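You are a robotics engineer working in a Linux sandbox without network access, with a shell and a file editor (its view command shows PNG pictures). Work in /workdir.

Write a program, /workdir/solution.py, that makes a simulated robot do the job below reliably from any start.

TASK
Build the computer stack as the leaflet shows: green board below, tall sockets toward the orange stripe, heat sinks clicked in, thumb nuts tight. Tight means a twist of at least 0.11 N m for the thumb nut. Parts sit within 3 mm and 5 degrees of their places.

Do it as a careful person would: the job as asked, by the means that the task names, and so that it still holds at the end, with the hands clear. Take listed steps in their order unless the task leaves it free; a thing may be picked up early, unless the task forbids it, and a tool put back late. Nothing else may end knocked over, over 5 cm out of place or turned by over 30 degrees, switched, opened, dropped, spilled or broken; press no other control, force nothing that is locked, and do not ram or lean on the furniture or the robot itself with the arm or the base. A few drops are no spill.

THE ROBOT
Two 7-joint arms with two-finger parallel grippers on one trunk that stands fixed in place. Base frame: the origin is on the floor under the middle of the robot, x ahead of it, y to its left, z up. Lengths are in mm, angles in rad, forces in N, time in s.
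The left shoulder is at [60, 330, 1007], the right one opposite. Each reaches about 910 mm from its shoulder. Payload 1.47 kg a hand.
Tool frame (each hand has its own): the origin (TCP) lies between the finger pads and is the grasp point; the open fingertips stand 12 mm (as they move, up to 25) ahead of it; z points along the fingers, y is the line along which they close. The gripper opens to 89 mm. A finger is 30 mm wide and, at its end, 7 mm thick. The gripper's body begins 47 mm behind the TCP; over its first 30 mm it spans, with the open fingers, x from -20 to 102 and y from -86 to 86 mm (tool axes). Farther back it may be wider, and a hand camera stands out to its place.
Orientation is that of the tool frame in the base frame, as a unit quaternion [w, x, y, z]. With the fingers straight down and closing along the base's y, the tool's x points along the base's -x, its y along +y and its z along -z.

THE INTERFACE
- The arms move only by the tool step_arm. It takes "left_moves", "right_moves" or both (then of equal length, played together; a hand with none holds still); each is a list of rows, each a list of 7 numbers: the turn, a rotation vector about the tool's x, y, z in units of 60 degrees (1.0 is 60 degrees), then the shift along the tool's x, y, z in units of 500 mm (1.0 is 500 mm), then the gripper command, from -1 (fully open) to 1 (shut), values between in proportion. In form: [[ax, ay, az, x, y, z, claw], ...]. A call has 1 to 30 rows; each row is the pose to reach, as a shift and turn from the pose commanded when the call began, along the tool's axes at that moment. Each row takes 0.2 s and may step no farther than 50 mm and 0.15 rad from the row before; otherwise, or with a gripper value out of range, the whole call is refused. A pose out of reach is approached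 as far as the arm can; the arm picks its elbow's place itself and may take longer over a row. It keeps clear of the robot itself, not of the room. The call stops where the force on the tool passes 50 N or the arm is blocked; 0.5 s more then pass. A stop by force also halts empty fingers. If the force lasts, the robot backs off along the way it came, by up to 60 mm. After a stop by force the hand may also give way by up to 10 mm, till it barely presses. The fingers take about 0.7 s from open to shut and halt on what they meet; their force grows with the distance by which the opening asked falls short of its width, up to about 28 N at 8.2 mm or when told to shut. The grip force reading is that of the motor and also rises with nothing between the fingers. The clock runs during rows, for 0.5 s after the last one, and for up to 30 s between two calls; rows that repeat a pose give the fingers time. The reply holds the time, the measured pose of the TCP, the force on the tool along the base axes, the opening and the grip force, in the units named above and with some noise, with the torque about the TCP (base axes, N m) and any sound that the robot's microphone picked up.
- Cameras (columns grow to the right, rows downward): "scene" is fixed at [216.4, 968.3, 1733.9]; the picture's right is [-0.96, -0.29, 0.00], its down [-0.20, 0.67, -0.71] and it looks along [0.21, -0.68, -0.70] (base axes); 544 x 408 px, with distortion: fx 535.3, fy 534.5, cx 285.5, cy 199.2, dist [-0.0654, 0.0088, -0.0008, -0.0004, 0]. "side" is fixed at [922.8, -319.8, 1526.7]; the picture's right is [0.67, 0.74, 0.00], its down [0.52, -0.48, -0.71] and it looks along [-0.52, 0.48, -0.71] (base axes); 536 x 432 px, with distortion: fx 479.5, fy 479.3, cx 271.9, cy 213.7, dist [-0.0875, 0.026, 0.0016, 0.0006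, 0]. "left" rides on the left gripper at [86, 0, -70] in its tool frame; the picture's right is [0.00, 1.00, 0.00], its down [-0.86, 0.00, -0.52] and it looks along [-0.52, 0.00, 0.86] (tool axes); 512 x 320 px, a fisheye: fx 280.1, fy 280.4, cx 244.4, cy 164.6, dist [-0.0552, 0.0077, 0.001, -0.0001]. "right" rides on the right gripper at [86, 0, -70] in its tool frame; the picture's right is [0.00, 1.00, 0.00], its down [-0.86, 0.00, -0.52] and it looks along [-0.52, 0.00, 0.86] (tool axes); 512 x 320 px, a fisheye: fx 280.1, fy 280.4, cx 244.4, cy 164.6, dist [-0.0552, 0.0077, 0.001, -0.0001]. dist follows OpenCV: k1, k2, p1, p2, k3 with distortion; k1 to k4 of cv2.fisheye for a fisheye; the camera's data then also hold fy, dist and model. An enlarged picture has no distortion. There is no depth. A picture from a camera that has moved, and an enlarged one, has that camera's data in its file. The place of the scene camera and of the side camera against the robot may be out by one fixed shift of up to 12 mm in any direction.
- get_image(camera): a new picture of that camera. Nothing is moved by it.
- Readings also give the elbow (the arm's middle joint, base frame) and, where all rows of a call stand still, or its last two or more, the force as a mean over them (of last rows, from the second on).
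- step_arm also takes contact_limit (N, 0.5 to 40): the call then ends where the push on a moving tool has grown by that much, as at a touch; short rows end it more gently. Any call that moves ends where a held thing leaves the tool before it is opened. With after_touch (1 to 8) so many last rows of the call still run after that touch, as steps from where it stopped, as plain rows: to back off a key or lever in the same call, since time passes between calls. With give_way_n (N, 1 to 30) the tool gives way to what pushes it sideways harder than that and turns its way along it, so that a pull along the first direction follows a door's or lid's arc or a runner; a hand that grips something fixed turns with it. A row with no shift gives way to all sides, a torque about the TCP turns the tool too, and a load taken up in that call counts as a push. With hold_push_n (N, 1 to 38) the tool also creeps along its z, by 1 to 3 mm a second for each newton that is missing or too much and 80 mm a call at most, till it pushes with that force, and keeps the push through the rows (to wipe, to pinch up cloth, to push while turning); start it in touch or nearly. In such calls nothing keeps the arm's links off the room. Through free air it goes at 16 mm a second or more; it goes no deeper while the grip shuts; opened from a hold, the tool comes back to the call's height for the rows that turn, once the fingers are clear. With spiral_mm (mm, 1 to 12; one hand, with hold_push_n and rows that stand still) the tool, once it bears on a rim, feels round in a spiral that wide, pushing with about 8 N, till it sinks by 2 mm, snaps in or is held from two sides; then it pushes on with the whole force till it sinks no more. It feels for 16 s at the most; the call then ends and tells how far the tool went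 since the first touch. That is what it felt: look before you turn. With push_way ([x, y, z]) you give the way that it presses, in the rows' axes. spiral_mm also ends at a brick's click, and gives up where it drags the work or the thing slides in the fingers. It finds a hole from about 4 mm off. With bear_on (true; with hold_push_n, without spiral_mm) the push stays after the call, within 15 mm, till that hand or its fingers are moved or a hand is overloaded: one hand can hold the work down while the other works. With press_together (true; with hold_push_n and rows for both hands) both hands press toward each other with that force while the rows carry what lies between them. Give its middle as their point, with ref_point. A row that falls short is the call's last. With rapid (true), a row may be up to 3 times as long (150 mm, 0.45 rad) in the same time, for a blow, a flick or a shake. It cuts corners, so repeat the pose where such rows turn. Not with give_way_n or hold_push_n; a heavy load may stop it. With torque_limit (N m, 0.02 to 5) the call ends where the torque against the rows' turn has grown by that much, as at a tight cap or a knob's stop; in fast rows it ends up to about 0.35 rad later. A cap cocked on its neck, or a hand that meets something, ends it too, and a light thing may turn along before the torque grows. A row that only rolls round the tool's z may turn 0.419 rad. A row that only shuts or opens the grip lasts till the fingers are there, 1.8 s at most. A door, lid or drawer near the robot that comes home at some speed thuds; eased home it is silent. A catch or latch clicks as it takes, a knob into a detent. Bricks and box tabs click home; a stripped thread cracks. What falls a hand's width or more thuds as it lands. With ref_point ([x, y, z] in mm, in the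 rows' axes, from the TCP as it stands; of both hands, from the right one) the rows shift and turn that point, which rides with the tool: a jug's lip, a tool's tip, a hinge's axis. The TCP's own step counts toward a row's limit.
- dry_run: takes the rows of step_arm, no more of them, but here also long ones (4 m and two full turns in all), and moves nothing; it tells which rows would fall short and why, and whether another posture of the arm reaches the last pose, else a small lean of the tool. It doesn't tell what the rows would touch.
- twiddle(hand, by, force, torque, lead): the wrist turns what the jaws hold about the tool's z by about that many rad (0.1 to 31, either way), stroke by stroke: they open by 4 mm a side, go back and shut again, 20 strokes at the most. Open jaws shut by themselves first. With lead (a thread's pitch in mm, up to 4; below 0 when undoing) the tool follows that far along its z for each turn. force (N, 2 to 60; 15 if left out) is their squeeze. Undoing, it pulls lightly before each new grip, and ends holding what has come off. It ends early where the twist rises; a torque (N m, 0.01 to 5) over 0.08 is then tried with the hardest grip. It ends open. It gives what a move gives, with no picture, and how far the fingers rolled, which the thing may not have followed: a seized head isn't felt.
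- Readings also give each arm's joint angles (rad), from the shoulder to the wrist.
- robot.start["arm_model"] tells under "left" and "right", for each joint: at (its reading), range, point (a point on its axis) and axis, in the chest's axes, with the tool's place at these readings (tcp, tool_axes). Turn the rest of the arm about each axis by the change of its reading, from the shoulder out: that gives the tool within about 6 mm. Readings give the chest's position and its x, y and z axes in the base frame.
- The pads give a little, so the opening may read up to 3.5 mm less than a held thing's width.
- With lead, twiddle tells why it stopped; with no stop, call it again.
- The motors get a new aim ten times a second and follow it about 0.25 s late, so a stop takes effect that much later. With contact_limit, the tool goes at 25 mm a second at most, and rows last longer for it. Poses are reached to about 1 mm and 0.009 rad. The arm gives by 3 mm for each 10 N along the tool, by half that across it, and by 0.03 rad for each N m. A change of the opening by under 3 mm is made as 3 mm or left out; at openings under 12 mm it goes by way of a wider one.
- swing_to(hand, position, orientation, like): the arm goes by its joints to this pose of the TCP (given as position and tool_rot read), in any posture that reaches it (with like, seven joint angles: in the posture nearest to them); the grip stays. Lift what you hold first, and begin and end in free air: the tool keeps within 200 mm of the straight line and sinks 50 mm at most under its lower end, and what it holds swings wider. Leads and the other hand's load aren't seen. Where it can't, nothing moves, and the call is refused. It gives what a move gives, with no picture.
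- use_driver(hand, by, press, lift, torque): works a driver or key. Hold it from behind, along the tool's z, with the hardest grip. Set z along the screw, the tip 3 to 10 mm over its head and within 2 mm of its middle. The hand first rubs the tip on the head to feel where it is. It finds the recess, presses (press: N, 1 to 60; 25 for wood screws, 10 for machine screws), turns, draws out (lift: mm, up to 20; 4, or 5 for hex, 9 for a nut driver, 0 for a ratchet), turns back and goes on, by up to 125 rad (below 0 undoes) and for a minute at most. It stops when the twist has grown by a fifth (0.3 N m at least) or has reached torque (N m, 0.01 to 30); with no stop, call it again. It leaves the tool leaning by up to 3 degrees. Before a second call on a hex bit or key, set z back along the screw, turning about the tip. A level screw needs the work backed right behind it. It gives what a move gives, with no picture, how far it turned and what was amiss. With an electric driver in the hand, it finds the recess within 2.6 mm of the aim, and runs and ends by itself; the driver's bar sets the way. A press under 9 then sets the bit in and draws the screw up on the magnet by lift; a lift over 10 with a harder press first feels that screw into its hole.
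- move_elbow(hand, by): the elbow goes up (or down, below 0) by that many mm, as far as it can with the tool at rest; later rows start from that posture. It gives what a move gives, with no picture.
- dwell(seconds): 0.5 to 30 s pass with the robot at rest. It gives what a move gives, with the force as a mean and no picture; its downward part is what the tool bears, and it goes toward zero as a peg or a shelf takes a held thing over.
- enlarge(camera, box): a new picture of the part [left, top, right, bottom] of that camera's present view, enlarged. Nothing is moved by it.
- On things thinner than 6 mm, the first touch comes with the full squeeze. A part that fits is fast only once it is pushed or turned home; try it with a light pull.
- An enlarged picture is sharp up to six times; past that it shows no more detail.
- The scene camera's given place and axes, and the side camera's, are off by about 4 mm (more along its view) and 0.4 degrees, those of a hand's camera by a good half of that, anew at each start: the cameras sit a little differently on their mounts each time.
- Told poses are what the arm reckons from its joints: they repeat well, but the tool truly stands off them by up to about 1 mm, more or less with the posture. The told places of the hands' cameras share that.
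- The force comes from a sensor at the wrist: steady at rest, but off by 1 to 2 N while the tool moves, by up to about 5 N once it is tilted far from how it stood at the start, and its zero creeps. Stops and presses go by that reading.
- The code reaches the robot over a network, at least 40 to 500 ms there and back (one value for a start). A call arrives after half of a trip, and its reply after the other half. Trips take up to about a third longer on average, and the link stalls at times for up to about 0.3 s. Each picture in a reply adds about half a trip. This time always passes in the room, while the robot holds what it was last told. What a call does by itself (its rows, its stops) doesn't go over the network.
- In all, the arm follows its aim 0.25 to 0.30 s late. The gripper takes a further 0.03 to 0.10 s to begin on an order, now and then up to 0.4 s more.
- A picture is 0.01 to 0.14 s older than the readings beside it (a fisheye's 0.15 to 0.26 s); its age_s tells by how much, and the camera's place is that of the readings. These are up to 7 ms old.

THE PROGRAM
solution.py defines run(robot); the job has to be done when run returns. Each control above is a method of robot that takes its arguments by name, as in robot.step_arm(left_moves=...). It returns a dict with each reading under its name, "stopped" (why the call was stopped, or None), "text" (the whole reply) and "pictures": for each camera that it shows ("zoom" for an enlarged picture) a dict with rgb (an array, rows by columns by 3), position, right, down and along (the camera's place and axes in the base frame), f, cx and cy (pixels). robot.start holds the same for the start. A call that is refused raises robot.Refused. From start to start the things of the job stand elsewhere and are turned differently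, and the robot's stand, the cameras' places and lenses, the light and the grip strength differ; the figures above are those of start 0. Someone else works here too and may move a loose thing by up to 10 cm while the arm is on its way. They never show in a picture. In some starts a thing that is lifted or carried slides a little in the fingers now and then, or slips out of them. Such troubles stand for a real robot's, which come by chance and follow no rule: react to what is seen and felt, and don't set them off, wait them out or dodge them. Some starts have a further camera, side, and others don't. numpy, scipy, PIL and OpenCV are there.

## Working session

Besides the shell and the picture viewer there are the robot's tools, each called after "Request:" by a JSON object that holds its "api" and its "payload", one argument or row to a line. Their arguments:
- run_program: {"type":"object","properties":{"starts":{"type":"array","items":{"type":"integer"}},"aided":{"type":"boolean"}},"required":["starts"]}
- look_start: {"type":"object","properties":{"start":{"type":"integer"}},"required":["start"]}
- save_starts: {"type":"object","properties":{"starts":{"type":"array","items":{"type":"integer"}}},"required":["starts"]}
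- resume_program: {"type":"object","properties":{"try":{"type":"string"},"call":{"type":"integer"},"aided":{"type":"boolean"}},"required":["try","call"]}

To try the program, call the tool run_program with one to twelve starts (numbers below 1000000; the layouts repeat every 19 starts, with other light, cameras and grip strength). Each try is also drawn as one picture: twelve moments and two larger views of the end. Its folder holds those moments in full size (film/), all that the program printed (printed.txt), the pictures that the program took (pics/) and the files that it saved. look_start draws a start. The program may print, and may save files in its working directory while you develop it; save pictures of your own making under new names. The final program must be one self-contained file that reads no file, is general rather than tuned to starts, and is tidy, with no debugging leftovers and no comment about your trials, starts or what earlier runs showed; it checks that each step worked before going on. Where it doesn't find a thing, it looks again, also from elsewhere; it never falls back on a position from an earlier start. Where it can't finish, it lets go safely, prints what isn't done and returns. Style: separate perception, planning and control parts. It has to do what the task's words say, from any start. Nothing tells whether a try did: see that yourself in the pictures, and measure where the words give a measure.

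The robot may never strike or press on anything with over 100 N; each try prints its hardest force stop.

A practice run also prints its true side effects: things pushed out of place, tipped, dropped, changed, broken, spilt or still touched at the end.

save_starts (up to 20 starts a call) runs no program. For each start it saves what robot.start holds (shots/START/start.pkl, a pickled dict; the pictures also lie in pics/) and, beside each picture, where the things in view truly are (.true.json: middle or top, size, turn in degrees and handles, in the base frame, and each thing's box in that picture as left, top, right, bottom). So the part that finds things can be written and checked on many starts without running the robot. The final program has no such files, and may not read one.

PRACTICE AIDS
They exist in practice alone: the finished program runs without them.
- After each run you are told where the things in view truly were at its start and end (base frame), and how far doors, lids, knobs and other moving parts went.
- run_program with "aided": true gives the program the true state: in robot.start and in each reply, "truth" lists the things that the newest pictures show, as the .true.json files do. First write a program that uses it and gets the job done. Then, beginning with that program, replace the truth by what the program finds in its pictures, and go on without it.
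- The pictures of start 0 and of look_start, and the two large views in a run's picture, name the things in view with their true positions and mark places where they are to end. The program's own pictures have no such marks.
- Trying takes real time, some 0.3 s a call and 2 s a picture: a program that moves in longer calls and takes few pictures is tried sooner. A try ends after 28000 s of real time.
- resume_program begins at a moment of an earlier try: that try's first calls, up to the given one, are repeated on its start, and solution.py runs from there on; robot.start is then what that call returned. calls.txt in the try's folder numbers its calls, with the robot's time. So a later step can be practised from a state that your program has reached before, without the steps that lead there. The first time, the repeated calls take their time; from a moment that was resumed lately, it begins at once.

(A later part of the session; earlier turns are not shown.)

```bash
cd /workdir; cat src/g_job.py
```

```text
# ======================================================================================
# Control: getting about and looking round
# ======================================================================================

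BENCH_GUESSES = (740.0, 715.0, 765.0, 690.0, 790.0)
VANTAGE_HEIGHT = 320.0


class Crew:
    """Both arms, of which one is at work over the bench while the other is parked."""

    def __init__(self, robot):
        self.arm, self.idle = Arm(robot, "right"), Arm(robot, "left")
        self.scene = Scene(BENCH_GUESSES[0], leaflet_steps())
        self.planner = Planner(self.scene)
        self.rounds = itertools.count()

    def models(self):
        return [self.arm.model, self.idle.model]

    def travel(self, target):
        """Goes over all that stands on the bench, and comes down with care."""
        arm = self.arm
        if arm.wound_up():
            free = mid_air(arm.model, arm.tool, self.scene.bench + VANTAGE_HEIGHT + 50)
            arm.move(raised(arm.tool, np.clip(free[2, 3] - arm.tool[2, 3], 1, 150)))
            arm.move(free)
            arm.unwind(free)
        if gap(arm.tool, target)[1] > 0.1 or flat_distance(arm.tool, target) > 3:
            for pose in self.planner.route(arm.model, arm.tool, arm.joints, target, arm.body()):
                arm.go(pose)
        if target[2, 3] < arm.tool[2, 3] - 5:
            arm.go(target, stride=10, contact_limit=8)
        arm.go(target)

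    def park(self):
        self.travel(parking(self.arm.side, self.scene.bench + VANTAGE_HEIGHT))

    def change_hands(self):
        self.park()
        self.arm, self.idle = self.idle, self.arm

    def use(self, model):
        if model is not self.arm.model:
            self.change_hands()

    def use_arm_for(self, point):
        """Keeps the arm that is at work, unless it hardly reaches a point and the other does better."""
        self.use(max(self.models(), key=lambda model: min(model.spare_reach(tool_down(*point, 0)), 20)))

    def overviews(self):
        """Goes from one vantage to the next for as long as the caller wants more."""
        scene, unknown, views = self.scene, self.scene.leaflet is None, []
        for vantage in vantages(self.arm.side, scene.bench + VANTAGE_HEIGHT, next(self.rounds)):
            self.travel(vantage)
            views.append(Overview(self.arm.look(), scene.bench))
            scene.overviews = views
            if len(views) == 3 or (unknown and len(views) < 3):
                sheet = find_leaflet(views)
                scene.leaflet = sheet.pose if sheet.score > 0.01 else None
            yield views[-1]

    def close_up(self, spot, reach):
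        return self.arm.look_at(spot + np.pad(ring(reach, 8), ((0, 0), (0, 1))))

    def find_stack(self, view, heights):
        scene = self.scene
        known = [] if scene.leaflet is None else [(LEAFLET, scene.leaflet)]
        marks = [step.kind for step in scene.builds()[-1] if step.kind in BOARDS and scene.base is not None]
        for spot in (spot for kind in (BASE_PLATE, *marks)[::-1] for spot in view.spots(kind, 3, known)):
            pose = recognise_stack(self.close_up(spot, BASE_PLATE.span), scene, spot, heights)
            if pose is not None:
                return pose
        return None

    def find_all(self, view, kind, hints):
        """Looks closer at the likely spots of a view till no thing of a kind is lacking."""
        scene = self.scene
        if scene.lacks(kind) <= 0:
            return
        if kind in STANDS:
            known = scene.solids(but=scene.things)
            spots = [*hints, *(spot for mark in STANDS[kind] for spot in view.spots(mark, 1, known))]
        else:
            stands = [thing for thing in scene.things if thing.kind in STANDS and kind.hue is not None]
            spots = view.spots(kind, scene.lacks(kind) + 2, scene.solids(but=stands))
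        for spot in spots:
            thing = recognise(self.close_up(spot, kind.span), scene, kind, spot)
            if thing and all(flat_distance(thing.pose, t.pose) > 10 for t in scene.of_kind(kind)):
                scene.things.append(thing)
            if scene.lacks(kind) <= 0:
                return

    def first_look(self):
        """Finds the leaflet and the base, and with the base the height of the bench."""
        scene = self.scene
        scene.base = None
        for view in self.overviews():
            if scene.base is None:
                scene.base = self.find_stack(view, BENCH_GUESSES)
            if scene.base is not None and len(scene.overviews) >= 3:
                scene.bench = scene.base[2, 3]
                return
        raise Trouble("the base is nowhere to be seen")

    def refind_stack(self):
        for view in self.overviews():
            pose = self.find_stack(view, [self.scene.bench])
            if pose is not None:
                centre = view.picture.drop(pose[:3, 3], self.scene.bench)
                self.scene.base = flat_pose(*centre, yaw_of(pose))
                return
        raise Trouble("the stack is nowhere to be seen")

    def survey(self):
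        """Finds the stands, and the upright parts that are still to be fitted."""
        scene, kinds = self.scene, (*BOARDS, *STANDS, THUMB_NUT, BRASS_SLEEVE, HEAT_SINK)
        hints = {kind: [thing.pose[:3, 3] for thing in scene.of_kind(kind)] for kind in kinds}
        scene.things = []
        for view in self.overviews():
            for kind in kinds:
                self.find_all(view, kind, hints[kind])
            missing = {kind for kind in kinds if scene.lacks(kind) > 0}
            if missing <= set(STANDS) and len(scene.overviews) >= 3:
                return

    def find_stray(self, kind, first_spot):
        """Looks from all sides at each likely place for a part that has fallen."""
        scene, searched = self.scene, []
        marked = [view.spots(kind, 4, scene.lookalikes(kind)) for view in scene.overviews]
        for spot in (first_spot, *spots_by_votes(marked)[:6], scene.base[:3, 3]):
            if any(np.linalg.norm((spot - other)[:2]) < STRAY_REACH / 2 for other in searched):
                continue
            searched.append(spot)
            spot, pictures = np.array([*spot[:2], scene.bench + 15]), []
            self.use_arm_for(spot)
            self.calibrate()
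            for view in self.planner.views_round(self.arm.model, spot, STRAY_VIEWS):
                self.travel(view)
                pictures.append(self.close_up(spot, STRAY_REACH + kind.span - kind.spread))
            stray = recognise_stray(pictures, scene, kind, spot) if len(pictures) > 1 else None
            if stray:
                scene.things.append(stray)
                return measure_neighbours(pictures, scene, stray)

    def sight_base(self, radius=6.0):
        """Measures the base from where the hand is; tells whether it is still about there."""
        scene = self.scene
        picture = self.arm.look_at(apply(scene.base, BASE.corners(radius)))
        pose = measure_base(picture, scene, radius)
        if pose is not None:
            scene.base = pose
        return pose is not None

    def overlook(self, step):
        """Brings the camera over a step's seat, and finds the stack anew if it has moved."""
        for again in (False, True):
            if again:
                self.refind_stack()
            self.use_arm_for(self.scene.seat(step)[:3, 3])
            self.travel(self.planner.overlook(self.arm.model, step))
            if self.sight_base(12.0):
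                return
        raise Trouble("the stack cannot be made out")

    def feel_bench(self):
        """Touches the base plate, whose height the pictures tell only roughly."""
        arm, scene = self.arm, self.scene
        arm.open_to(PLATE_TOUCH.width)
        self.travel(raised(self.planner.plate_touch(arm.model), 75))
        fit = glimpse_stack(arm.look_at(apply(scene.base, BASE.corners(12))), scene)
        if fit is None:
            raise Trouble("the base is not where it was")
        scene.base = flat_pose(*fit[:3, 3], yaw_of(fit))
        tool = self.planner.plate_touch(arm.model)
        if arm.lower(raised(tool, 9), 4, stride=10) or not arm.lower(raised(tool, -8), 3, stride=1):
            raise Trouble("the base plate is not where it seems to be")
        scene.base = raised(scene.base, arm.tool[2, 3] - tool[2, 3])
        scene.bench = scene.base[2, 3]
        arm.go(raised(tool, 75))
        arm.open_to(FULL_OPENING)

    def calibrate(self):
        """Finds how the hand's camera sits on its mount, from views of the stack all round."""
        arm, scene, pictures = self.arm, self.scene, []
        views = self.planner.views_round(arm.model, scene.base[:3, 3], CALIBRATION_VIEWS)
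        if arm.calibrated or len(views) < 3:
            return
        for view in views:
            self.travel(view)
            pictures.append(arm.look_at(apply(scene.base, BASE.corners(10))))
        found = fit_mount(pictures, scene)
        if found is None:
            raise Trouble("the views of the base do not agree")
        scene.base, arm.mount = found[0], arm.mount @ found[1]
        arm.calibrated = True

    def get_ready(self):
        self.first_look()
        self.use_arm_for(self.scene.base[:3, 3])
        self.feel_bench()
        self.calibrate()
        self.survey()


# ======================================================================================
# Control: taking and fitting the parts
# ======================================================================================

NUDGES = ((0, 0), (0, 0), (1.3, 0), (-1.3, 0), (0, 1.3), (0, -1.3))
THREAD_PITCH, NUT_TORQUE, NUT_PROOF = 0.8, 0.15, 0.135
ATTEMPTS = 7


class Builder(Crew):

    def take(self, transfer):
        """Picks a part up; it is then the arm's load."""
        self.use(transfer.model)
        self.calibrate()
        arm, scene, thing, grip = self.arm, self.scene, transfer.thing, transfer.grip
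        shape = thing.kind.shape
        self.planner.tried.append(thing.pose @ transfer.hold)
        arm.open_to(grip.width + grip.play)
        self.travel(backed(thing.pose @ transfer.hold, HOVER))
        pose = measure(arm.look_at(apply(thing.pose, shape.corners(10))), scene, thing, 10.0)
        if pose is None:
            raise Trouble(f"the {thing.kind.name} is not where it was")
        thing.pose = pose
        tool = pose @ transfer.hold
        arm.go(backed(tool, HOVER))
        if arm.lower(tool, 5, stride=10):
            raise Trouble(f"the fingers met something on the way to the {thing.kind.name}")
        arm.settle(tool, tolerance=0.5)
        arm.shut()
        if abs(arm.opening - grip.width) > (0.4 * grip.width if thing.astray else 2.5):
            raise Trouble(f"the fingers did not close on the {thing.kind.name}")
        picture = arm.look_at(apply(pose, shape.corners(3)))
        slack = LOOSE if thing.astray else ON_LEVEL
        arm.hold(thing.kind, fit_pose([picture], shape, pose, slack, scene.solids(but=[thing]), 1.5).pose)
        scene.things.remove(thing)
        arm.heard.clear()
        arm.go(raised(arm.tool, 16), stride=4)

    def check_load(self):
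        """Measures how the part sits in the fingers now; gives the tool in the part's frame."""
        arm, kind, pose = self.arm, self.arm.load.kind, None
        if arm.opening > EMPTY_OPENING:
            picture = arm.look_at(apply(arm.load_pose, kind.shape.corners(8)), with_load=False)
            pose = measure_held(picture, kind.shape, arm.tool, arm.load_pose, self.scene.solids())
        if pose is None:
            raise Trouble("the part is no longer where it was in the fingers")
        arm.hold(kind, pose)
        return inverse(arm.load.pose)

    def load_height(self, goal):
        return self.arm.load_pose[2, 3] - goal[2, 3]

    def carrying(self):
        """The transfer that is under way, as the part sits in the fingers now."""
        arm = self.arm
        grip = Pinch((0, 0, 0), (), round(arm.opening))
        return Transfer(0.0, arm.model, Thing(arm.load.kind, arm.load_pose), grip, inverse(arm.load.pose))

    def choose(self, goals):
        """The best of these goals for the part in the hand."""
        transfer = self.planner.redirect(self.carrying(), goals)
        if transfer is None:
            raise Trouble("the part cannot be brought there as it is held")
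        self.planner.tried.append(transfer.goal @ transfer.hold)
        return transfer.goal

    def sight_seat(self, step, goal):
        """The goal as it shows from here; None if the stack is no longer there."""
        scene, before = self.scene, self.scene.base
        if not self.sight_base():
            return None
        turn = yaw_of(inverse(before) @ goal)
        turn = min(step.kind.like_turns(), key=lambda like: abs(wrap(like - turn)))
        seat = scene.seat(step)
        if step.kind is HEAT_SINK:
            board = raised(seat, -DIE_TOP)
            picture = self.arm.look_at(apply(board, BOARD.corners(3)))
            seat = raised(refined(picture, BOARD, board, [(BASE, scene.base)]), DIE_TOP)
        return seat @ flat_pose(0, 0, 0, turn)

    def insert(self, step, goal):
        """Brings the held part into its mouth and down as far as it goes lightly."""
        arm, depth = self.arm, step.mouth - step.seat[2]
        points = step.kind.shape.corners()[::2] if step.kind.period else [(0, 0, 0)]
        self.planner.tried.append(goal @ inverse(arm.load.pose))
        for nudge in NUDGES:
            self.travel(raised(goal, depth + 20) @ inverse(arm.load.pose))
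            hold = self.check_load()
            goal = self.sight_seat(step, goal)
            if goal is None:
                self.refind_stack()
                goal = self.choose(self.planner.seats(step))
                continue
            aim = shifted(goal @ hold, arm.tool[:3, :2] @ nudge * (1, 1, 0))
            arm.go(raised(aim, depth + 8), stride=10)
            arm.lower(raised(aim, depth + 2.5), 6)
            arm.settle(raised(aim, depth + 2.5), apply(arm.load.pose, points))
            arm.lower(raised(aim, -2), 6)
            if self.load_height(goal) > step.lands + 1:
                arm.press(7, 4.0, stride=0.4)
                arm.lower(raised(arm.tool, -2 - self.load_height(goal)), 4)
            self.check_load()
            if self.load_height(goal) < step.lands + step.leeway:
                return
            if abs(self.load_height(goal) - depth) < 4:
                arm.shift_load_along_sight(depth - self.load_height(goal))
        raise Trouble(f"the {step.name} does not go in")

    def put_down(self):
        """Sets the held part on a bare place of the bench."""
        arm = self.arm
        tool = self.choose(self.planner.places(self.carrying())) @ inverse(arm.load.pose)
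        self.travel(raised(tool, 40))
        if not arm.lower(raised(tool, 10), 3):
            arm.lower(raised(tool, -5), 2.5, stride=1)
        self.let_go()

    def let_go(self):
        self.arm.open_to(min(self.arm.opening + 10, FULL_OPENING))
        self.arm.go(backed(self.arm.tool, HOVER), stride=15)

    def see_on_seat(self, step):
        """The pose of the step's part, if it is in line with its seat."""
        if not self.sight_base():
            return None
        corners = step.kind.shape.corners(5)
        points = apply(self.scene.seat(step), np.concatenate([corners, corners + (0, 0, 8)]))
        return measure_on_seat(self.arm.look_at(points), self.scene, step)

    def seen_height(self, step):
        """How far the step's part stands over its seat; infinite if it is not there."""
        pose = self.see_on_seat(step)
        return np.inf if pose is None else pose[2, 3] - self.scene.seat(step)[2, 3]

    def click(self, step):
        """Presses a heat sink home with the shut fingers."""
        arm, seat = self.arm, self.scene.seat(step)
        top = tool_down(*seat[:2, 3], seat[2, 3] + SINK_HEIGHT + fingertip(0), yaw_of(arm.tool))
        arm.go(raised(top, 20))
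        arm.shut()
        for force in (24, 32):
            if "snap" not in arm.heard:
                arm.settle(raised(top, 6), tolerance=0.8)
                arm.lower(raised(top, -2), 3, stride=1)
                arm.press(force, 0.6 * force, stride=0.7)
        arm.move(raised(arm.tool, 30), stride=10)
        arm.open_to(SINK_WIDTH + 10)
        arm.go(raised(top, HOVER))
        if "snap" not in arm.heard:
            raise Trouble(f"the {step.name} did not click")

    def centre_on_nut(self, step):
        """Puts the open fingers round the nut, with the wrist half way; gives the nut's height."""
        arm = self.arm
        outward = heading_of(arm.model, self.scene.seat(step)[:3, 3])
        arm.go(tool_down(*arm.tool[:3, 3], outward))
        nut = self.see_on_seat(step)
        if nut is None:
            raise Trouble("the nut is not on its stud")
        tool = flat_pose(*nut[:3, 3]) @ grasp_pose(THUMB_NUT.grips[0], outward, 0.0)
        if arm.tool[2, 3] > tool[2, 3] + 5:
            arm.go(raised(tool, 12))
            arm.lower(tool, 5)
        arm.settle(tool, tolerance=0.4)
        return nut[2, 3] - self.scene.seat(step)[2, 3]

    def twist_borne(self):
        """Turns the nut on in small steps, and gives the greatest twist that it stood."""
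        arm, most = self.arm, 0.0
        rest = arm.twist
        arm.shut()
        for _ in range(10):
            arm.play([arm.tool @ make_pose(turn=(0, 0, 0.07))])
            most = max(most, arm.twist - rest)
            if most >= NUT_TORQUE:
                break
        arm.open_to(NUT_WIDTH + 10)
        return most

    def tighten(self, step):
        """Turns the nut down its stud till it is tight."""
        arm = self.arm
        if arm.load is None:
            arm.open_to(NUT_WIDTH + 10)
            self.centre_on_nut(step)
        arm.load = None
        for _ in range(8):
            stop = arm.twiddle(by=13.5, lead=THREAD_PITCH, torque=NUT_TORQUE)["stopped"]
            if stop and "torque asked" not in stop:
                raise Trouble(stop)
            height = self.centre_on_nut(step)
            if height < (1.5 if stop else 0.9) and self.twist_borne() >= NUT_PROOF:
                return
        raise Trouble("the nut does not get tight")

    def bring(self, step):
        """Gets a part into the step's seat; one that lies badly is set down somewhere better first."""
        for _ in range(6):
            transfer = self.planner.next_transfer(step, self.models())
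            if transfer is None:
                raise Trouble(f"no {step.kind.name} can be taken")
            self.take(transfer)
            if transfer.goal is not None:
                return self.insert(step, transfer.goal)
            self.put_down()
            self.look_for_parts(step.kind, apply(self.arm.tool, (0, 0, HOVER + 20)))
        raise Trouble(f"the {step.kind.name} does not come to stand upright")

    def secure(self, step):
        """Makes the part in the seat fast, lets go of it and checks that it is home."""
        if step.kind is THUMB_NUT:
            self.tighten(step)
        if self.arm.load or step.kind is THUMB_NUT:
            self.let_go()
        if step.kind is HEAT_SINK and self.seen_height(step) < step.lands + step.leeway:
            self.click(step)
        if self.seen_height(step) > step.leeway:
            raise Trouble(f"the {step.name} is not on its seat")

    def free_hand(self):
        """Gets the hand empty and up."""
        arm = self.arm
        if arm.load and arm.opening > EMPTY_OPENING:
            self.put_down()
        else:
            self.let_go()
        self.travel(raised(arm.tool, 30))

    def look_for_parts(self, kind, last_spot):
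        """Surveys the bench, and searches for a fallen part if one of this kind is lacking."""
        self.arm.open_to(FULL_OPENING)
        self.survey()
        if self.scene.lacks(kind) > 0:
            self.find_stray(kind, last_spot)

    def take_stock(self, step):
        """Looks at all anew after a mishap; tells whether the step's part is in its seat."""
        scene, last_spot = self.scene, self.arm.tool[:3, 3]
        self.free_hand()
        self.arm.open_to(FULL_OPENING)
        self.overlook(step)
        if self.seen_height(step) < step.lands + step.leeway:
            return True
        self.look_for_parts(step.kind, last_spot)
        for thing in scene.of_kind(step.kind):
            if in_seat(scene, step, thing.pose):
                scene.things.remove(thing)
                self.overlook(step)
                return True
        return False

    def do_step(self, step, again):
        if not (again and self.take_stock(step)):
            self.bring(step)
        self.secure(step)


# ======================================================================================
# The job
# ======================================================================================

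def persist(robot, name, action, attempts=ATTEMPTS):
    """Runs an action till it works, telling it whether it has failed before; tells whether it did."""
    for attempt in range(attempts):
        try:
            action(attempt > 0)
            return True
        except (Trouble, robot.Refused) as trouble:
            print(f"{name}: {trouble}")
    return False


def build(robot, builder):
    scene = builder.scene
    builder.change_hands()
    if not persist(robot, "getting ready", lambda again: builder.get_ready()):
        return
    while scene.to_do:
        step, builder.planner.tried = scene.to_do[0], []
        if not persist(robot, step.name, functools.partial(builder.do_step, step)):
            persist(robot, "letting go", lambda again: builder.free_hand(), 3)
            return
        scene.fitted.append(scene.to_do.pop(0))


def run(robot):
    builder = Builder(robot)
    build(robot, builder)
    persist(robot, "parking", lambda again: builder.park(), 2)
    if builder.scene.to_do:
        print("Not done:", ", ".join(step.name for step in builder.scene.to_do))
```

```bash
cd /workdir; cat src/f_control.py; cat src/d_scene.py
```

```text
# ======================================================================================
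# Control: one arm with its gripper and camera
# ======================================================================================

class Trouble(Exception):
    """A step did not work."""


class Arm:
    def __init__(self, robot, side):
        self.robot, self.side = robot, side
        self.claw = -1.0
        self.load = None    # the held part as a thing in the tool frame
        self.heard = set()
        self.read(robot.start)
        self.model = ArmModel(robot.start, side)
        self.lens = Picture(robot.start["pictures"][side])
        self.camera = inverse(self.tool) @ self.lens.told
        self.mount = np.eye(4)
        self.calibrated = False

    def read(self, reply):
        w, x, y, z = reply[f"{self.side}_tool_rot"]
        self.tool = make_pose(reply[f"{self.side}_position"],
                              Rotation.from_quat([x, y, z, w]).as_rotvec())
        self.opening = reply[f"{self.side}_width"]
        self.twist = reply[f"{self.side}_torque"][2]
        self.joints = np.array(reply[f"{self.side}_joint angles"])
        self.heard.update(re.findall(r"\w+", str(reply.get("heard") or "")))
        return reply

    def play(self, poses, **options):
        """Runs through poses given in the base frame; tells why it stopped, if it did."""
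        steps = [inverse(self.tool) @ pose for pose in poses]
        rows = [[*(turn_of(step) / (np.pi / 3)), *(step[:3, 3] / 500), self.claw] for step in steps]
        moves = {f"{self.side}_moves": np.array(rows).tolist()}
        return self.read(self.robot.step_arm(**moves, **options))["stopped"]

    def move(self, target, stride=35.0, **options):
        """Goes in a straight line, turning the way that the wrist allows."""
        for _ in range(6):
            poses = self.model.path(self.tool, self.joints, target, stride)
            if len(poses) <= 18:
                return self.play(poses + ([] if options else [target]), **options)
            stop = self.play(poses[:18], **options)
            if stop:
                return stop
        return "the arm does not get there"

    def go(self, target, stride=35.0, **options):
        """A move through free air, which has to arrive."""
        if np.less(gap(self.tool, target), (0.7, 0.01)).all():
            return
        for _ in range(3):
            stop = self.move(target, stride, **options)
            if stop:
                raise Trouble(stop)
            if np.less(gap(self.tool, target), (3.5, 0.03)).all():
                return
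        raise Trouble("the arm does not get there")

    def wound_up(self):
        """Whether the shoulder has turned toward the end of its range."""
        return abs(self.joints[0]) > 2.1

    def unwind(self, target):
        """Swings to a pose in free air, in the posture with the shoulder half way."""
        x, y, z, w = Rotation.from_matrix(target[:3, :3]).as_quat().tolist()
        self.read(self.robot.swing_to(hand=self.side, position=target[:3, 3].tolist(),
                                      orientation=[w, x, y, z], like=[0, 0, 0, 2.0, 0, 1.2, 0]))

    def settle(self, target, points=((0, 0, 0),), tolerance=0.3):
        """Corrects the pose until these points of the tool are in place, seen from above.

        The joints ignore very small steps, so each correction goes up a little and comes back.
        """
        for attempt in range(8):
            error = apply(self.tool, points) - apply(target, points)
            off = np.linalg.norm(error[:, :2], axis=1).max()
            if off < tolerance + 0.04 * attempt and np.abs(error[:, 2]).max() < 1:
                return
            step, share = inverse(self.tool) @ target, 1.0 if np.abs(error).max() > 1.3 else 0.6
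            aim = self.tool @ make_pose(step[:3, 3] * share, turn_of(step) * share)
            stop = self.play([raised(aim, 3)] * 2 + [aim] * 2)
            if stop:
                raise Trouble(stop)

    def lower(self, target, limit, stride=2.0):
        """Goes to a pose, or till it touches something; tells whether it touched."""
        return bool(self.move(target, stride, contact_limit=limit))

    def press(self, force, way, stride):
        """Pushes slowly down, till the force has grown by this much or the way is gone."""
        count = int(np.ceil(way / stride))
        self.play([raised(self.tool, -stride * (row + 1)) for row in range(count)], contact_limit=force)

    @property
    def load_pose(self):
        return self.tool @ self.load.pose

    def hold(self, kind, pose):
        """Notes that the fingers hold a part at this pose of the base frame."""
        self.load = Thing(kind, inverse(self.tool) @ pose)

    def shift_load_along_sight(self, rise):
        """Corrects the held part's height; where it shows in the picture stays the same."""
        kind, pose = self.load.kind, self.load_pose
        sight = apply(pose, kind.shape.middle()) - (self.tool @ self.camera @ self.mount)[:3, 3]
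        self.hold(kind, shifted(pose, sight * rise / sight[2]))

    def open_to(self, opening):
        self.load = None
        self.claw = float(np.clip(1 - 2 * opening / FULL_OPENING, -1, 1))
        self.play([self.tool] * 2)

    def shut(self):
        self.claw = 1.0
        self.play([self.tool] * 3)

    def twiddle(self, **arguments):
        reply = self.read(self.robot.twiddle(hand=self.side, **arguments))
        self.claw = float(np.clip(1 - 2 * self.opening / FULL_OPENING, -1, 1))
        return reply

    def body(self):
        """The shapes that ride on the tool."""
        return [(hand_shape(round(self.opening)), np.eye(4))] + ([self.load.solid] if self.load else [])

    def picture(self, data, with_load):
        body = self.body() if with_load else self.body()[:1]
        return Picture(data, self.mount, [(shape, self.tool @ pose) for shape, pose in body])

    def look(self):
        return self.picture(self.robot.get_image(camera=self.side)["pictures"][self.side], True)

    def look_at(self, points, with_load=True):
        """An enlarged picture that holds these points, as far as they are in view."""
        pixels = self.lens.project(points, self.tool @ self.camera @ self.mount)
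        size = np.array([self.lens.width, self.lens.height])
        low = np.clip(np.floor(pixels.min(axis=0)), 0, size - 40)
        high = np.clip(np.ceil(pixels.max(axis=0)), low + 40, size)
        reply = self.robot.enlarge(camera=self.side, box=[int(v) for v in (*low, *high)])
        return self.picture(reply["pictures"]["zoom"], with_load)


# ======================================================================================
# Perception: what is known of the scene
# ======================================================================================

ON_LEVEL = (3.0, 0.02, 0.002, 0.05)     # slack of a thing that rests at a known height
UNSURE = (3.0, 4.0, 0.03, 0.05)         # of one whose height is in question
IN_LINE = (0.4, 3.0, 0.02, 0.01)        # of one that its seat guides
LOOSE = (3.0, 3.0, 0.12, 0.12)          # of one that lies anyhow


@dataclass(eq=False)
class Thing:
    """A thing on the bench; it is astray unless it stands upright on the bench or on a stand."""
    kind: Kind
    pose: np.ndarray
    astray: bool = False

    @property
    def solid(self):
        return self.kind.shape, self.pose


class Scene:
    """The bench, the stack as far as it is built, and the things round it."""

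    def __init__(self, bench, steps):
        self.bench = bench
        self.base = None
        self.leaflet = None
        self.fitted, self.to_do = [], list(steps)
        self.things = []
        self.overviews = []

    def seat(self, step):
        return self.base @ make_pose(step.seat)

    def of_kind(self, kind):
        return [thing for thing in self.things if thing.kind is kind]

    def lacks(self, kind):
        """How many things of a kind are not accounted for."""
        wanted = 1 if kind in STANDS else sum(step.kind is kind for step in self.to_do)
        return wanted - len(self.of_kind(kind))

    def builds(self):
        """The steps that the stack may show: without the one in hand, or with it."""
        return [self.fitted, self.fitted + self.to_do[:1]]

    def solids(self, but=()):
        """All that stands on the bench, as placed shapes."""
        solids = [thing.solid for thing in self.things if thing not in but]
        solids += [(PEGS, holder.pose) for holder in self.of_kind(PEG_HOLDER) if holder not in but]
        if self.base is not None:
            solids += [(BASE, self.base), *seated(self.fitted, self.base)]
        if self.leaflet is not None:
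            solids.append((LEAFLET, self.leaflet))
        return solids

    def lookalikes(self, kind):
        """The placed shapes that are known and might be taken for a part of this kind."""
        solids = [thing.solid for thing in self.of_kind(kind)]
        solids += seated([step for step in self.fitted if step.kind is kind], self.base)
        return solids + ([] if self.leaflet is None else [(LEAFLET, self.leaflet)])

    def levels(self, point):
        """The heights at which a thing may rest; first that of the surface at this point."""
        stands = [thing for thing in self.things if thing.kind in STANDS]
        under = [self.bench + stand.kind.shape.bounds()[1][2] for stand in stands
                 if covers(*stand.solid, point)]
        levels = [*under, self.bench, self.bench + HOLDER_TOP, self.bench + REST_TOP]
        return list(dict.fromkeys(levels))

    def room(self, points):
        """How far the bench is bare round each of these points, as seen from above."""
        return np.max([view.room(points) for view in self.overviews], axis=0)

    def spots_between(self):
        """A grid of places between the known things, and so surely on the bench."""
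        corners = np.concatenate([apply(pose, shape.corners())[:, :2] for shape, pose in self.solids()])
        axes = [np.arange(low, high, 20.0) for low, high in zip(corners.min(axis=0), corners.max(axis=0))]
        grid = np.array(list(itertools.product(*axes, [self.bench])))
        return grid[Delaunay(corners).find_simplex(grid[:, :2]) >= 0]


def seated(steps, base):
    return [(step.kind.shape, base @ make_pose(step.seat)) for step in steps]


def stack_shape(steps):
    shape = base_shape()
    for step in steps:
        shape.add(step.kind.shape, step.seat)
    return shape


def covers(shape, pose, point):
    """Whether a point lies over a placed shape's outline."""
    low, high = shape.bounds()
    local = apply(inverse(pose), point)
    return ((local > low) & (local < high))[:2].all()


def all_turns(shape, period):
    """Turns in steps that move a shape's rim by about 3 mm."""
    count = max(1, round(period * shape.radius() / 3.5))
    return np.arange(count) * period / count


def resting(picture, shape, point, level, lie=np.eye(4)):
    """The pose in which a shape at this level has its middle on the line of sight to a point."""
    pose = raised(lie, level)
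    middle = apply(pose, shape.middle())
    return shifted(pose, picture.drop(point, middle[2]) - middle)


def on_level(picture, shape, pose, level, hiders):
    """The fit of an upright shape that shows where this pose does, but stands at this level."""
    guess = resting(picture, shape, apply(pose, shape.middle()), level, flat_pose(0, 0, 0, yaw_of(pose)))
    return fit_pose([picture], shape, guess, ON_LEVEL, hiders, reach=1.5)


def recognise(picture, scene, kind, spot):
    """The upright thing of this kind that a picture shows near a spot, if there is one."""
    hiders = scene.solids(but=[thing for thing in scene.things if thing.kind in STANDS])
    levels = [scene.bench] if kind in STANDS else scene.levels(spot)
    guesses = [resting(picture, kind.shape, spot, level) for level in levels]
    fit = match(picture, kind.shape, guesses, kind.spread, all_turns(kind.shape, kind.period), ON_LEVEL,
                hiders, good=0.75)
    under = scene.levels(fit.pose[:3, 3])[0]
    if kind not in STANDS and abs(under - fit.pose[2, 3]) > 1:
        fit = max(fit, on_level(picture, kind.shape, fit.pose, under, hiders), key=lambda f: f.score)
    if fit.score > (0.5 if kind in STANDS else 0.65) and has_colour(picture, kind, fit.pose):
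        return Thing(kind, fit.pose)
    return None


def match_stack(picture, scene, guesses, radius, turns, slack):
    """The best fit of the stack, with the steps that it shows."""
    fits = []
    for steps in scene.builds():
        fits.append((match(picture, stack_shape(steps), guesses, radius, turns, slack, good=0.55), steps))
        if fits[-1][0].score > 0.75:
            break
    return max(fits, key=lambda pair: pair[0].score)


def recognise_stack(picture, scene, spot, heights):
    """The pose of the base, if a picture shows the stack near a spot."""
    guesses = [resting(picture, BASE, spot, height) for height in heights]
    fit, steps = match_stack(picture, scene, guesses, BASE_PLATE.spread, all_turns(BASE, 2 * np.pi),
                             (3.0, 4.0, 0.002, 0.05))
    for pose in (fit.pose, turned(fit.pose, (0, 0, np.pi))):
        if fit.score > 0.42 and (steps or has_colour(picture, BASE_PLATE, pose)):
            return pose
    return None


def measure(picture, scene, thing, radius):
    """The pose of a thing from near by; None if it is no longer about where it was."""
    kind, shape, hiders = thing.kind, thing.kind.shape, scene.solids(but=[thing])
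    if thing.astray:
        fit = fit_pose([picture], shape, thing.pose, (0.5, 0.5, 0.02, 0.02), hiders, reach=1.5)
        return fit.pose if fit.score > 0.4 else None
    turns = np.linspace(-0.15, 0.15, 7) if kind.period else (0.0,)
    fit = match(picture, shape, [thing.pose], radius, turns, UNSURE, hiders)
    twins = [other for other in BOARDS if other is not kind and other.shape is shape]
    if fit.score < 0.6 or any(has_colour(picture, twin, fit.pose) for twin in twins):
        return None
    level = min(scene.levels(fit.pose[:3, 3]), key=lambda height: abs(height - fit.pose[2, 3]))
    if abs(level - fit.pose[2, 3]) > 4.5 or tilt_of(fit.pose) > 0.06:
        return fit.pose
    flat = on_level(picture, shape, fit.pose, level, hiders)
    return flat.pose if flat.score > 0.7 * fit.score else fit.pose


def measure_base(picture, scene, radius):
    """The pose of the base from near by; None if the stack is no longer about where it was."""
    stack, steps = match_stack(picture, scene, [scene.base], radius, np.linspace(-0.1, 0.1, 7),
                               (3.0, 1.0, 0.002, 0.05))
    if stack.score < 0.42:
        return None
    top = apply(stack.pose, (0, 0, STANDOFF_TOP))
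    guess = flat_pose(*picture.drop(top, scene.bench + STANDOFF_TOP)[:2], scene.bench, yaw_of(stack.pose))
    return refined(picture, BASE, guess, seated(steps, guess))


def refined(picture, shape, guess, hiders):
    """The pose of a level piece of the stack, which has only a little play in it."""
    fit = fit_pose([picture], shape, guess, (0.7, 0.02, 0.002, 0.015), hiders, reach=1.2)
    return flat_pose(*fit.pose[:2, 3], guess[2, 3], yaw_of(fit.pose)) if fit.score > 0.5 else guess


def measure_held(picture, shape, tool, expected, hiders):
    """The pose of a part in the fingers; None if it is not there.

    One picture tells distance poorly, so a slide downward is believed sooner than one toward the camera.
    """
    def belief(fit):
        shift = (fit.pose - expected)[:3, 3]
        return fit.score - 0.04 * abs(shift @ tool[:3, 0]) - 0.005 * abs(shift[2])

    fits = [fit_pose([picture], shape, expected, (1.0, 0.02, 0.02, 0.02), hiders, reach=1.5)]
    slid = [raised(expected, -sunk) for sunk in np.arange(-4.5, 14, 1.5)]
    if belief(fits[0]) < 0.92:
        fits += [fit_pose([picture], shape, pose, (1.0, 1.5, 0.04, 0.04), hiders, reach=2.0) for pose in slid]
    if max(map(belief, fits)) < 0.8:
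        pitched = [turned(expected, pitch * tool[:3, 1]) for pitch in (0.12, -0.12, 0.24, -0.24)]
        fits += [match(picture, shape, [guess], 8.0, np.linspace(-0.1, 0.1, 5), LOOSE, hiders)
                 for guess in slid[3::2] + pitched]
    best = max(fits, key=lambda fit: belief(fit) + 0.03 * (fit is fits[0]))
    return best.pose if best.score > 0.65 else None


def measure_on_seat(picture, scene, step):
    """The pose of a part that is in line with its seat; None if there is no such part."""
    seat = scene.seat(step)
    others = [(BASE, scene.base), *seated(scene.fitted, scene.base)]
    best, shape = Fit(seat, 0.0), step.kind.shape
    heights = np.arange(0, step.mouth - step.seat[2] + 1, 2.5)
    fits = itertools.chain((fit_pose([picture], shape, raised(seat, h), IN_LINE, others, 2.0) for h in heights),
                           (match(picture, shape, [raised(seat, h)], 2.5, (0.0,), IN_LINE, others) for h in heights[:3]))
    for fit in fits:
        if fit.score > best.score + 0.05 and flat_distance(fit.pose, seat) < 2.0:
            best = fit
        if best.score > 0.8:
            break
    return best.pose if best.score > 0.58 and tilt_of(best.pose) < 0.07 else None


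def in_seat(scene, step, pose):
    """Whether a part at this pose has landed in the step's seat."""
    x, y, z = (inverse(scene.seat(step)) @ pose)[:3, 3]
    if step.kind is BRASS_SLEEVE and pose[2, 2] < 0:
        return in_seat(scene, step, pose @ make_pose((0, 0, SLEEVE_HEIGHT), (np.pi, 0, 0)))
    return np.hypot(x, y) < 2 and z < step.lands + step.leeway and tilt_of(pose) < 0.1


def glimpse_stack(picture, scene):
    """The pose of the base as a camera tells it whose mount is not yet known."""
    fit, _ = match_stack(picture, scene, [scene.base], 12.0, np.linspace(-0.06, 0.06, 5), UNSURE)
    return fit.pose if fit.score > 0.45 else None


def fit_mount(pictures, scene):
    """The pose of the base and the camera's correction that bring all the views to agree."""
    middle = make_pose(stack_shape(scene.fitted).edges[:, 0].mean(axis=0))
    glimpses = [(picture.pose, glimpse_stack(picture, scene)) for picture in pictures]
    sightings = [(camera, pose @ middle) for camera, pose in glimpses if pose is not None]

    def poses(values):
        return scene.base @ flat_pose(*values[:2], 0, values[2]), make_pose(values[3:6], values[6:])

    def errors(values):
        base, mount = poses(values)
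        rows = [values[3:6] / 2.0, values[6:] / 0.004]
        for camera, seen in sightings:
            pose = camera @ mount @ inverse(camera) @ seen
            shift, sight = (pose - base @ middle)[:3, 3], unit(pose[:3, 3] - camera[:3, 3])
            rows += [(shift - 0.7 * sight * (shift @ sight)) / 0.35,
                     turn_of(pose @ inverse(base)) / (0.008, 0.008, 0.003)]
        return np.concatenate(rows)

    result = least_squares(errors, np.zeros(9), loss="soft_l1", f_scale=2.0, x_scale="jac")
    agreeing = np.abs(result.fun[6:].reshape(-1, 6)).max(axis=1, initial=0) < 5
    return poses(result.x) if agreeing.sum() >= max(3, len(sightings) - 1) else None
```

```bash
cd /workdir; for s in 20 21 23 25; do echo "== $s"; cat runs/029_start$s/printed.txt | cut -c1-200 | head -40; done; cat dev/tr.sh; cat dev/drops.py; cat dev/debug.py
```

```text
== 20
lower heat sink: DEV way 2
lower heat sink: the arm does not get there
lower heat sink: the arm does not get there
lower heat sink: the arm does not get there
lower heat sink: the arm does not get there
lower heat sink: the arm does not get there
lower heat sink: the arm does not get there
letting go: the arm does not get there
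letting go: the arm does not get there
letting go: the arm does not get there
Not done: lower heat sink, sleeve 1, sleeve 2, sleeve 3, sleeve 4, purple board, upper heat sink, thumb nut 1, thumb nut 2, thumb nut 3, thumb nut 4
elbow 1192.9 1.791
== 21
sleeve 1: DEV lift 1
purple board: DEV way 7
purple board: no purple board can be taken
purple board: no purple board can be taken
purple board: no purple board can be taken
purple board: no purple board can be taken
purple board: no purple board can be taken
purple board: no purple board can be taken
Not done: purple board, upper heat sink, thumb nut 1, thumb nut 2, thumb nut 3, thumb nut 4
elbow 1172.0 0.998
== 23
lower heat sink: the fingers did not close on the heat sink
lower heat sink: DEV way 5
lower heat sink: the lower heat sink did not click
lower heat sink: the lower heat sink did not click
lower heat sink: the lower heat sink did not click
sleeve 2: DEV lift 1
sleeve 4: stopped in row 6 (right hand): the held thing left the tool; the commanded pose is now the measured one
purple board: DEV way 11
thumb nut 3: DEV way 0
thumb nut 4: stopped in row 13 (left hand): the held thing left the tool; the commanded pose is now the measured one
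thumb nut 4: the arm does not get there
thumb nut 4: the arm does not get there
thumb nut 4: the arm does not get there
thumb nut 4: the arm does not get there
thumb nut 4: the arm does not get there
thumb nut 4: the arm does not get there
letting go: the arm does not get there
letting go: the arm does not get there
letting go: the arm does not get there
parking: the arm does not get there
parking: the arm does not get there
Not done: thumb nut 4
elbow 1070.0 2.599
== 25
lower heat sink: DEV way 1
sleeve 2: DEV lift 0
purple board: DEV way 5
thumb nut 3: DEV way 1
thumb nut 4: the thumb nut is not where it was
thumb nut 4: the thumb nut is not where it was
thumb nut 4: the thumb nut is not where it was
thumb nut 4: the fingers met something on the way to the thumb nut
thumb nut 4: the fingers met something on the way to the thumb nut
thumb nut 4: the grip shut on nothing
thumb nut 4: the arm does not get there
letting go: the arm does not get there
letting go: the arm does not get there
letting go: the arm does not get there
parking: the arm does not get there
parking: the arm does not get there
Not done: thumb nut 4
elbow 1181.0 2.021
#!/bin/bash
# tr.sh RUN FROM TO : trace lines of calls FROM..TO without plain moves (add -a for all)
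f=$(ls -d /workdir/runs/$1*/ | head -1)trace.txt
awk -v a=${2:-0} -v b=${3:-99999} '$1>=a && $1<=b' $f | { if [ "$4" = -a ]; then cat; else grep -v '    \. '; fi; } | sed 's/  */ /g; s/\[ /[/g; s/ \]/]/g' | cut -c1-${W:-230}

# dev: lets parts fall on purpose to practise the recovery
_ins=Builder.insert
def _insert(s,step,goal):
    if 'drop' not in _S:
        rng=_S['rng']=np.random.default_rng(int(abs(s.scene.base[0,3]*1000+s.scene.base[1,3]*77)))
        _S['drop']=[rng.choice(['green board','purple board']),rng.choice(['lower heat sink','upper heat sink']),'sleeve %d'%rng.integers(1,5),'thumb nut %d'%rng.integers(1,5)]
    if step.name in _S['drop']:
        _S['drop'].remove(step.name); rng=_S['rng']
        arm=s.arm; target=raised(goal,step.mouth-step.seat[2]+20)@inverse(arm.load.pose)
        route=s.planner.route(arm.model,arm.tool,arm.joints,target,arm.body())
        if rng.random()<0.35: poses=arm.model.path(arm.tool,arm.joints,route[0],35.); how='lift'
        else:
            arm.go(route[0]); poses=arm.model.path(arm.tool,arm.joints,route[-1],35.)[:28]; how='way'
        k=rng.integers(len(poses)); poses=(poses+poses[-1:]*2)[:k+2]; op=float(np.clip(1-2*(arm.opening+5)/88.8,-1,1))
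        steps=[inverse(arm.tool)@p for p in poses]
        rows=[[*(turn_of(t)/(np.pi/3)),*(t[:3,3]/500),1.0 if i<k else op] for i,t in enumerate(steps)]
        arm.read(arm.robot.step_arm(**{arm.side+'_moves':np.array(rows).tolist()}))
        arm.shut(); raise Trouble('DEV %s %d'%(how,k))
    return _ins(s,step,goal)
Builder.insert=_insert


# ---------------- development only ----------------
import traceback, time as _time, pickle as _pickle
np.set_printoptions(precision=2,suppress=True,linewidth=200)
_T=open('trace.txt','w'); _S={'n':0,'t':0,'depth':0}
def pp(pose): return '%s%s'%(pose[:3,3],np.degrees(Rotation.from_matrix(pose[:3,:3]).as_euler('xyz')))
def TR(*a): print('%4d %6.1f'%(_S['n'],_S['t']),*a,file=_T,flush=True)
class _Robot:
    def __init__(s,r): s._r=r; s.start=r.start; s.Refused=r.Refused
    def __getattr__(s,k):
        def f(**a):
            r=getattr(s._r,k)(**a); _S['n']+=1; _S['t']=r.get('t',_S['t'])
            side=a.get('hand') or ('left' if 'left_moves' in a else 'right' if 'right_moves' in a else None)
            if side and side+'_elbow' in r:
                _S['elbow']=min(_S.get('elbow',9999),r[side+'_elbow'][2]); _S['q3']=max(_S.get('q3',0),abs(r[side+'_joint angles'][2]))
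                o={x:(np.round(y,2).tolist() if x=='push_way' else y) for x,y in a.items() if not x.endswith('_moves') and x!='hand'}
                ex={x:y for x,y in r.items() if not x.startswith(('left','right','chest','stopped')) and x not in('text','truth','pictures','t')}
                TR('   ' if (o or ex or r['stopped']) else '   .',side[0],k[:4],len(a.get(side+'_moves',())),o or '',np.array(r[side+'_position']),'F',np.array(r[side+'_ft_force']),'Tz',r[side+'_torque'][2],'w',r[side+'_width'],'q %.1f %.1f %.1f/%.1f e%.0f'%(*r[side+'_joint angles'][:3],r[side+'_joint angles'][6],r[side+'_elbow'][2]),(r['stopped'] or '').replace('the force on the tool changed by as much as was asked','TOUCH').split('; the commanded')[0],ex or '')
            return r
        return f
def _name(x):
    for k in('BASE','BOARD','SINK','SLEEVE','NUT','HOLDER','REST'):
        if globals()[k] is x: return k
    return 'STACK'
def _wrapfit(name):
    g=globals()[name]
    def f(pic,shape,guess,*a,**k):
        _S['depth']+=1; t0=_time.process_time()
        try: r=g(pic,shape,guess,*a,**k)
        finally: _S['depth']-=1
        if not _S['depth'] and r.score>0.3:
            g0=guess[0] if isinstance(guess,list) else guess
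            TR('  ',name,_name(shape),'%.2f'%r.score,pp(r.pose),'d',r.pose[:3,3]-g0[:3,3],'%.1fs'%(_time.process_time()-t0))
        return r
    globals()[name]=f
_wrapfit('match'); _wrapfit('fit_pose')
def _wrapm(cls,name,show=lambda s,a,r:''):
    if not hasattr(cls,name): return
    g=getattr(cls,name)
    def f(s,*a,**k):
        TR('>',name,*[getattr(x,'name','') for x in a])
        try: r=g(s,*a,**k)
        except Trouble as e: TR('!!',name,e); raise
        x=show(s,a,r)
        if x: TR('<',name,x)
        return r
    setattr(cls,name,f)
def _tr(s,a,r): return 'None' if r is None else '%s cost %.1f tip %s at %s -> %s'%('L' if r.model.shoulder[1]>0 else 'R',r.cost,getattr(r.grip,'tip',None) or r.grip.point,pp(r.thing.pose@r.hold),'' if r.goal is None else pp(r.goal@r.hold))
for _n in('next_transfer','redirect'): _wrapm(Planner,_n,_tr)
for _n in('first_look','refind_stack','bring','secure','take','insert','click','tighten','put_down','take_stock','free_hand','change_hands','overlook','look_for_parts'): _wrapm(Builder,_n)
_fm=fit_mount
def fit_mount(*a):
    r=_fm(*a); TR('< mount',r and pp(r[0])+pp(r[1])); return r
_wrapm(Builder,'find_stray')
_wrapm(Builder,'feel_bench',lambda s,a,r:'%.1f'%s.scene.bench)
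_wrapm(Builder,'survey',lambda s,a,r:'; '.join('%s %s'%(t.kind.name[:6],t.pose[:3,3].round()) for t in s.scene.things))
_wrapm(Builder,'check_load',lambda s,a,r:pp(s.arm.load.pose))
_wrapm(Builder,'seen_height',lambda s,a,r:'%.1f'%r)
for _n in('twist_borne','centre_on_nut'): _wrapm(Builder,_n,lambda s,a,r:'%.2f'%r)
_lh=Builder.load_height
def _load_height(s,goal):
    t=pp(inverse(goal)@s.arm.load_pose)
    if t!=_S.get('lh'): TR('   load in goal',t)
    _S['lh']=t; return _lh(s,goal)
Builder.load_height=_load_height
_run=run
def run(robot):
    try: _run(_Robot(robot))
    except Exception:
        TR(traceback.format_exc()); print(traceback.format_exc()[-600:])
    print('elbow',_S.get('elbow'),_S.get('q3'))
def resumed(robot,layout):
    st=dict(_pickle.load(open(f'/workdir/shots/{layout}/start.pkl','rb'))); am=st['arm_model']
    st.update(robot.start); st['arm_model']=robot.start.get('arm_model',am)
    st['pictures']={s:robot.get_image(camera=s)['pictures'][s] for s in('left','right')}
    r=_Robot(robot); r.start=st; return r

def _dump(name,obj):
    ids={id(v):k for k,v in globals().items() if isinstance(v,(Kind,Shape)) or (isinstance(v,type) and v.__module__==Kind.__module__)}
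    class P(_pickle.Pickler):
        def persistent_id(s,o): return ids.get(id(o))
    with open(name,'wb') as f: P(f).dump(obj)
def _load(name):
    class U(_pickle.Unpickler):
        def persistent_load(s,k): return globals()[k]
    return U(open(name,'rb')).load()
def _light(scene):
    import copy
    sc=copy.copy(scene); sc.overviews=[(v.picture,v.bench) for v in scene.overviews]; return sc
_rs=recognise_stray
def recognise_stray(pictures,scene,kind,spot):
    _dump('stray_%d.pkl'%_S['n'],(pictures,_light(scene),kind,spot)); t0=_time.process_time()
    _S['depth']+=1
    try: r=_rs(pictures,scene,kind,spot)
    finally: _S['depth']-=1
    TR('   stray',kind.name,spot,r and pp(r.pose),'%.1fs'%(_time.process_time()-t0)); return r
_ds=Builder.do_step
def _do_step(s,step,again):
    _dump('state_%d.pkl'%_S['n'],({k:v for k,v in vars(s.scene).items() if k!='overviews'},[(a.side,a.mount,a.calibrated,a.claw,a.load) for a in (s.arm,s.idle)]))
    return _ds(s,step,again)
Builder.do_step=_do_step
def restore(robot,layout,path):
    robot=resumed(robot,layout); B=Builder(robot); sc,arms=_load(path); vars(B.scene).update(sc)
    if arms[0][0]!=B.arm.side: B.arm,B.idle=B.idle,B.arm
    for a,v in zip((B.arm,B.idle),arms): _,a.mount,a.calibrated,a.claw,a.load=v
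    return robot,B
```

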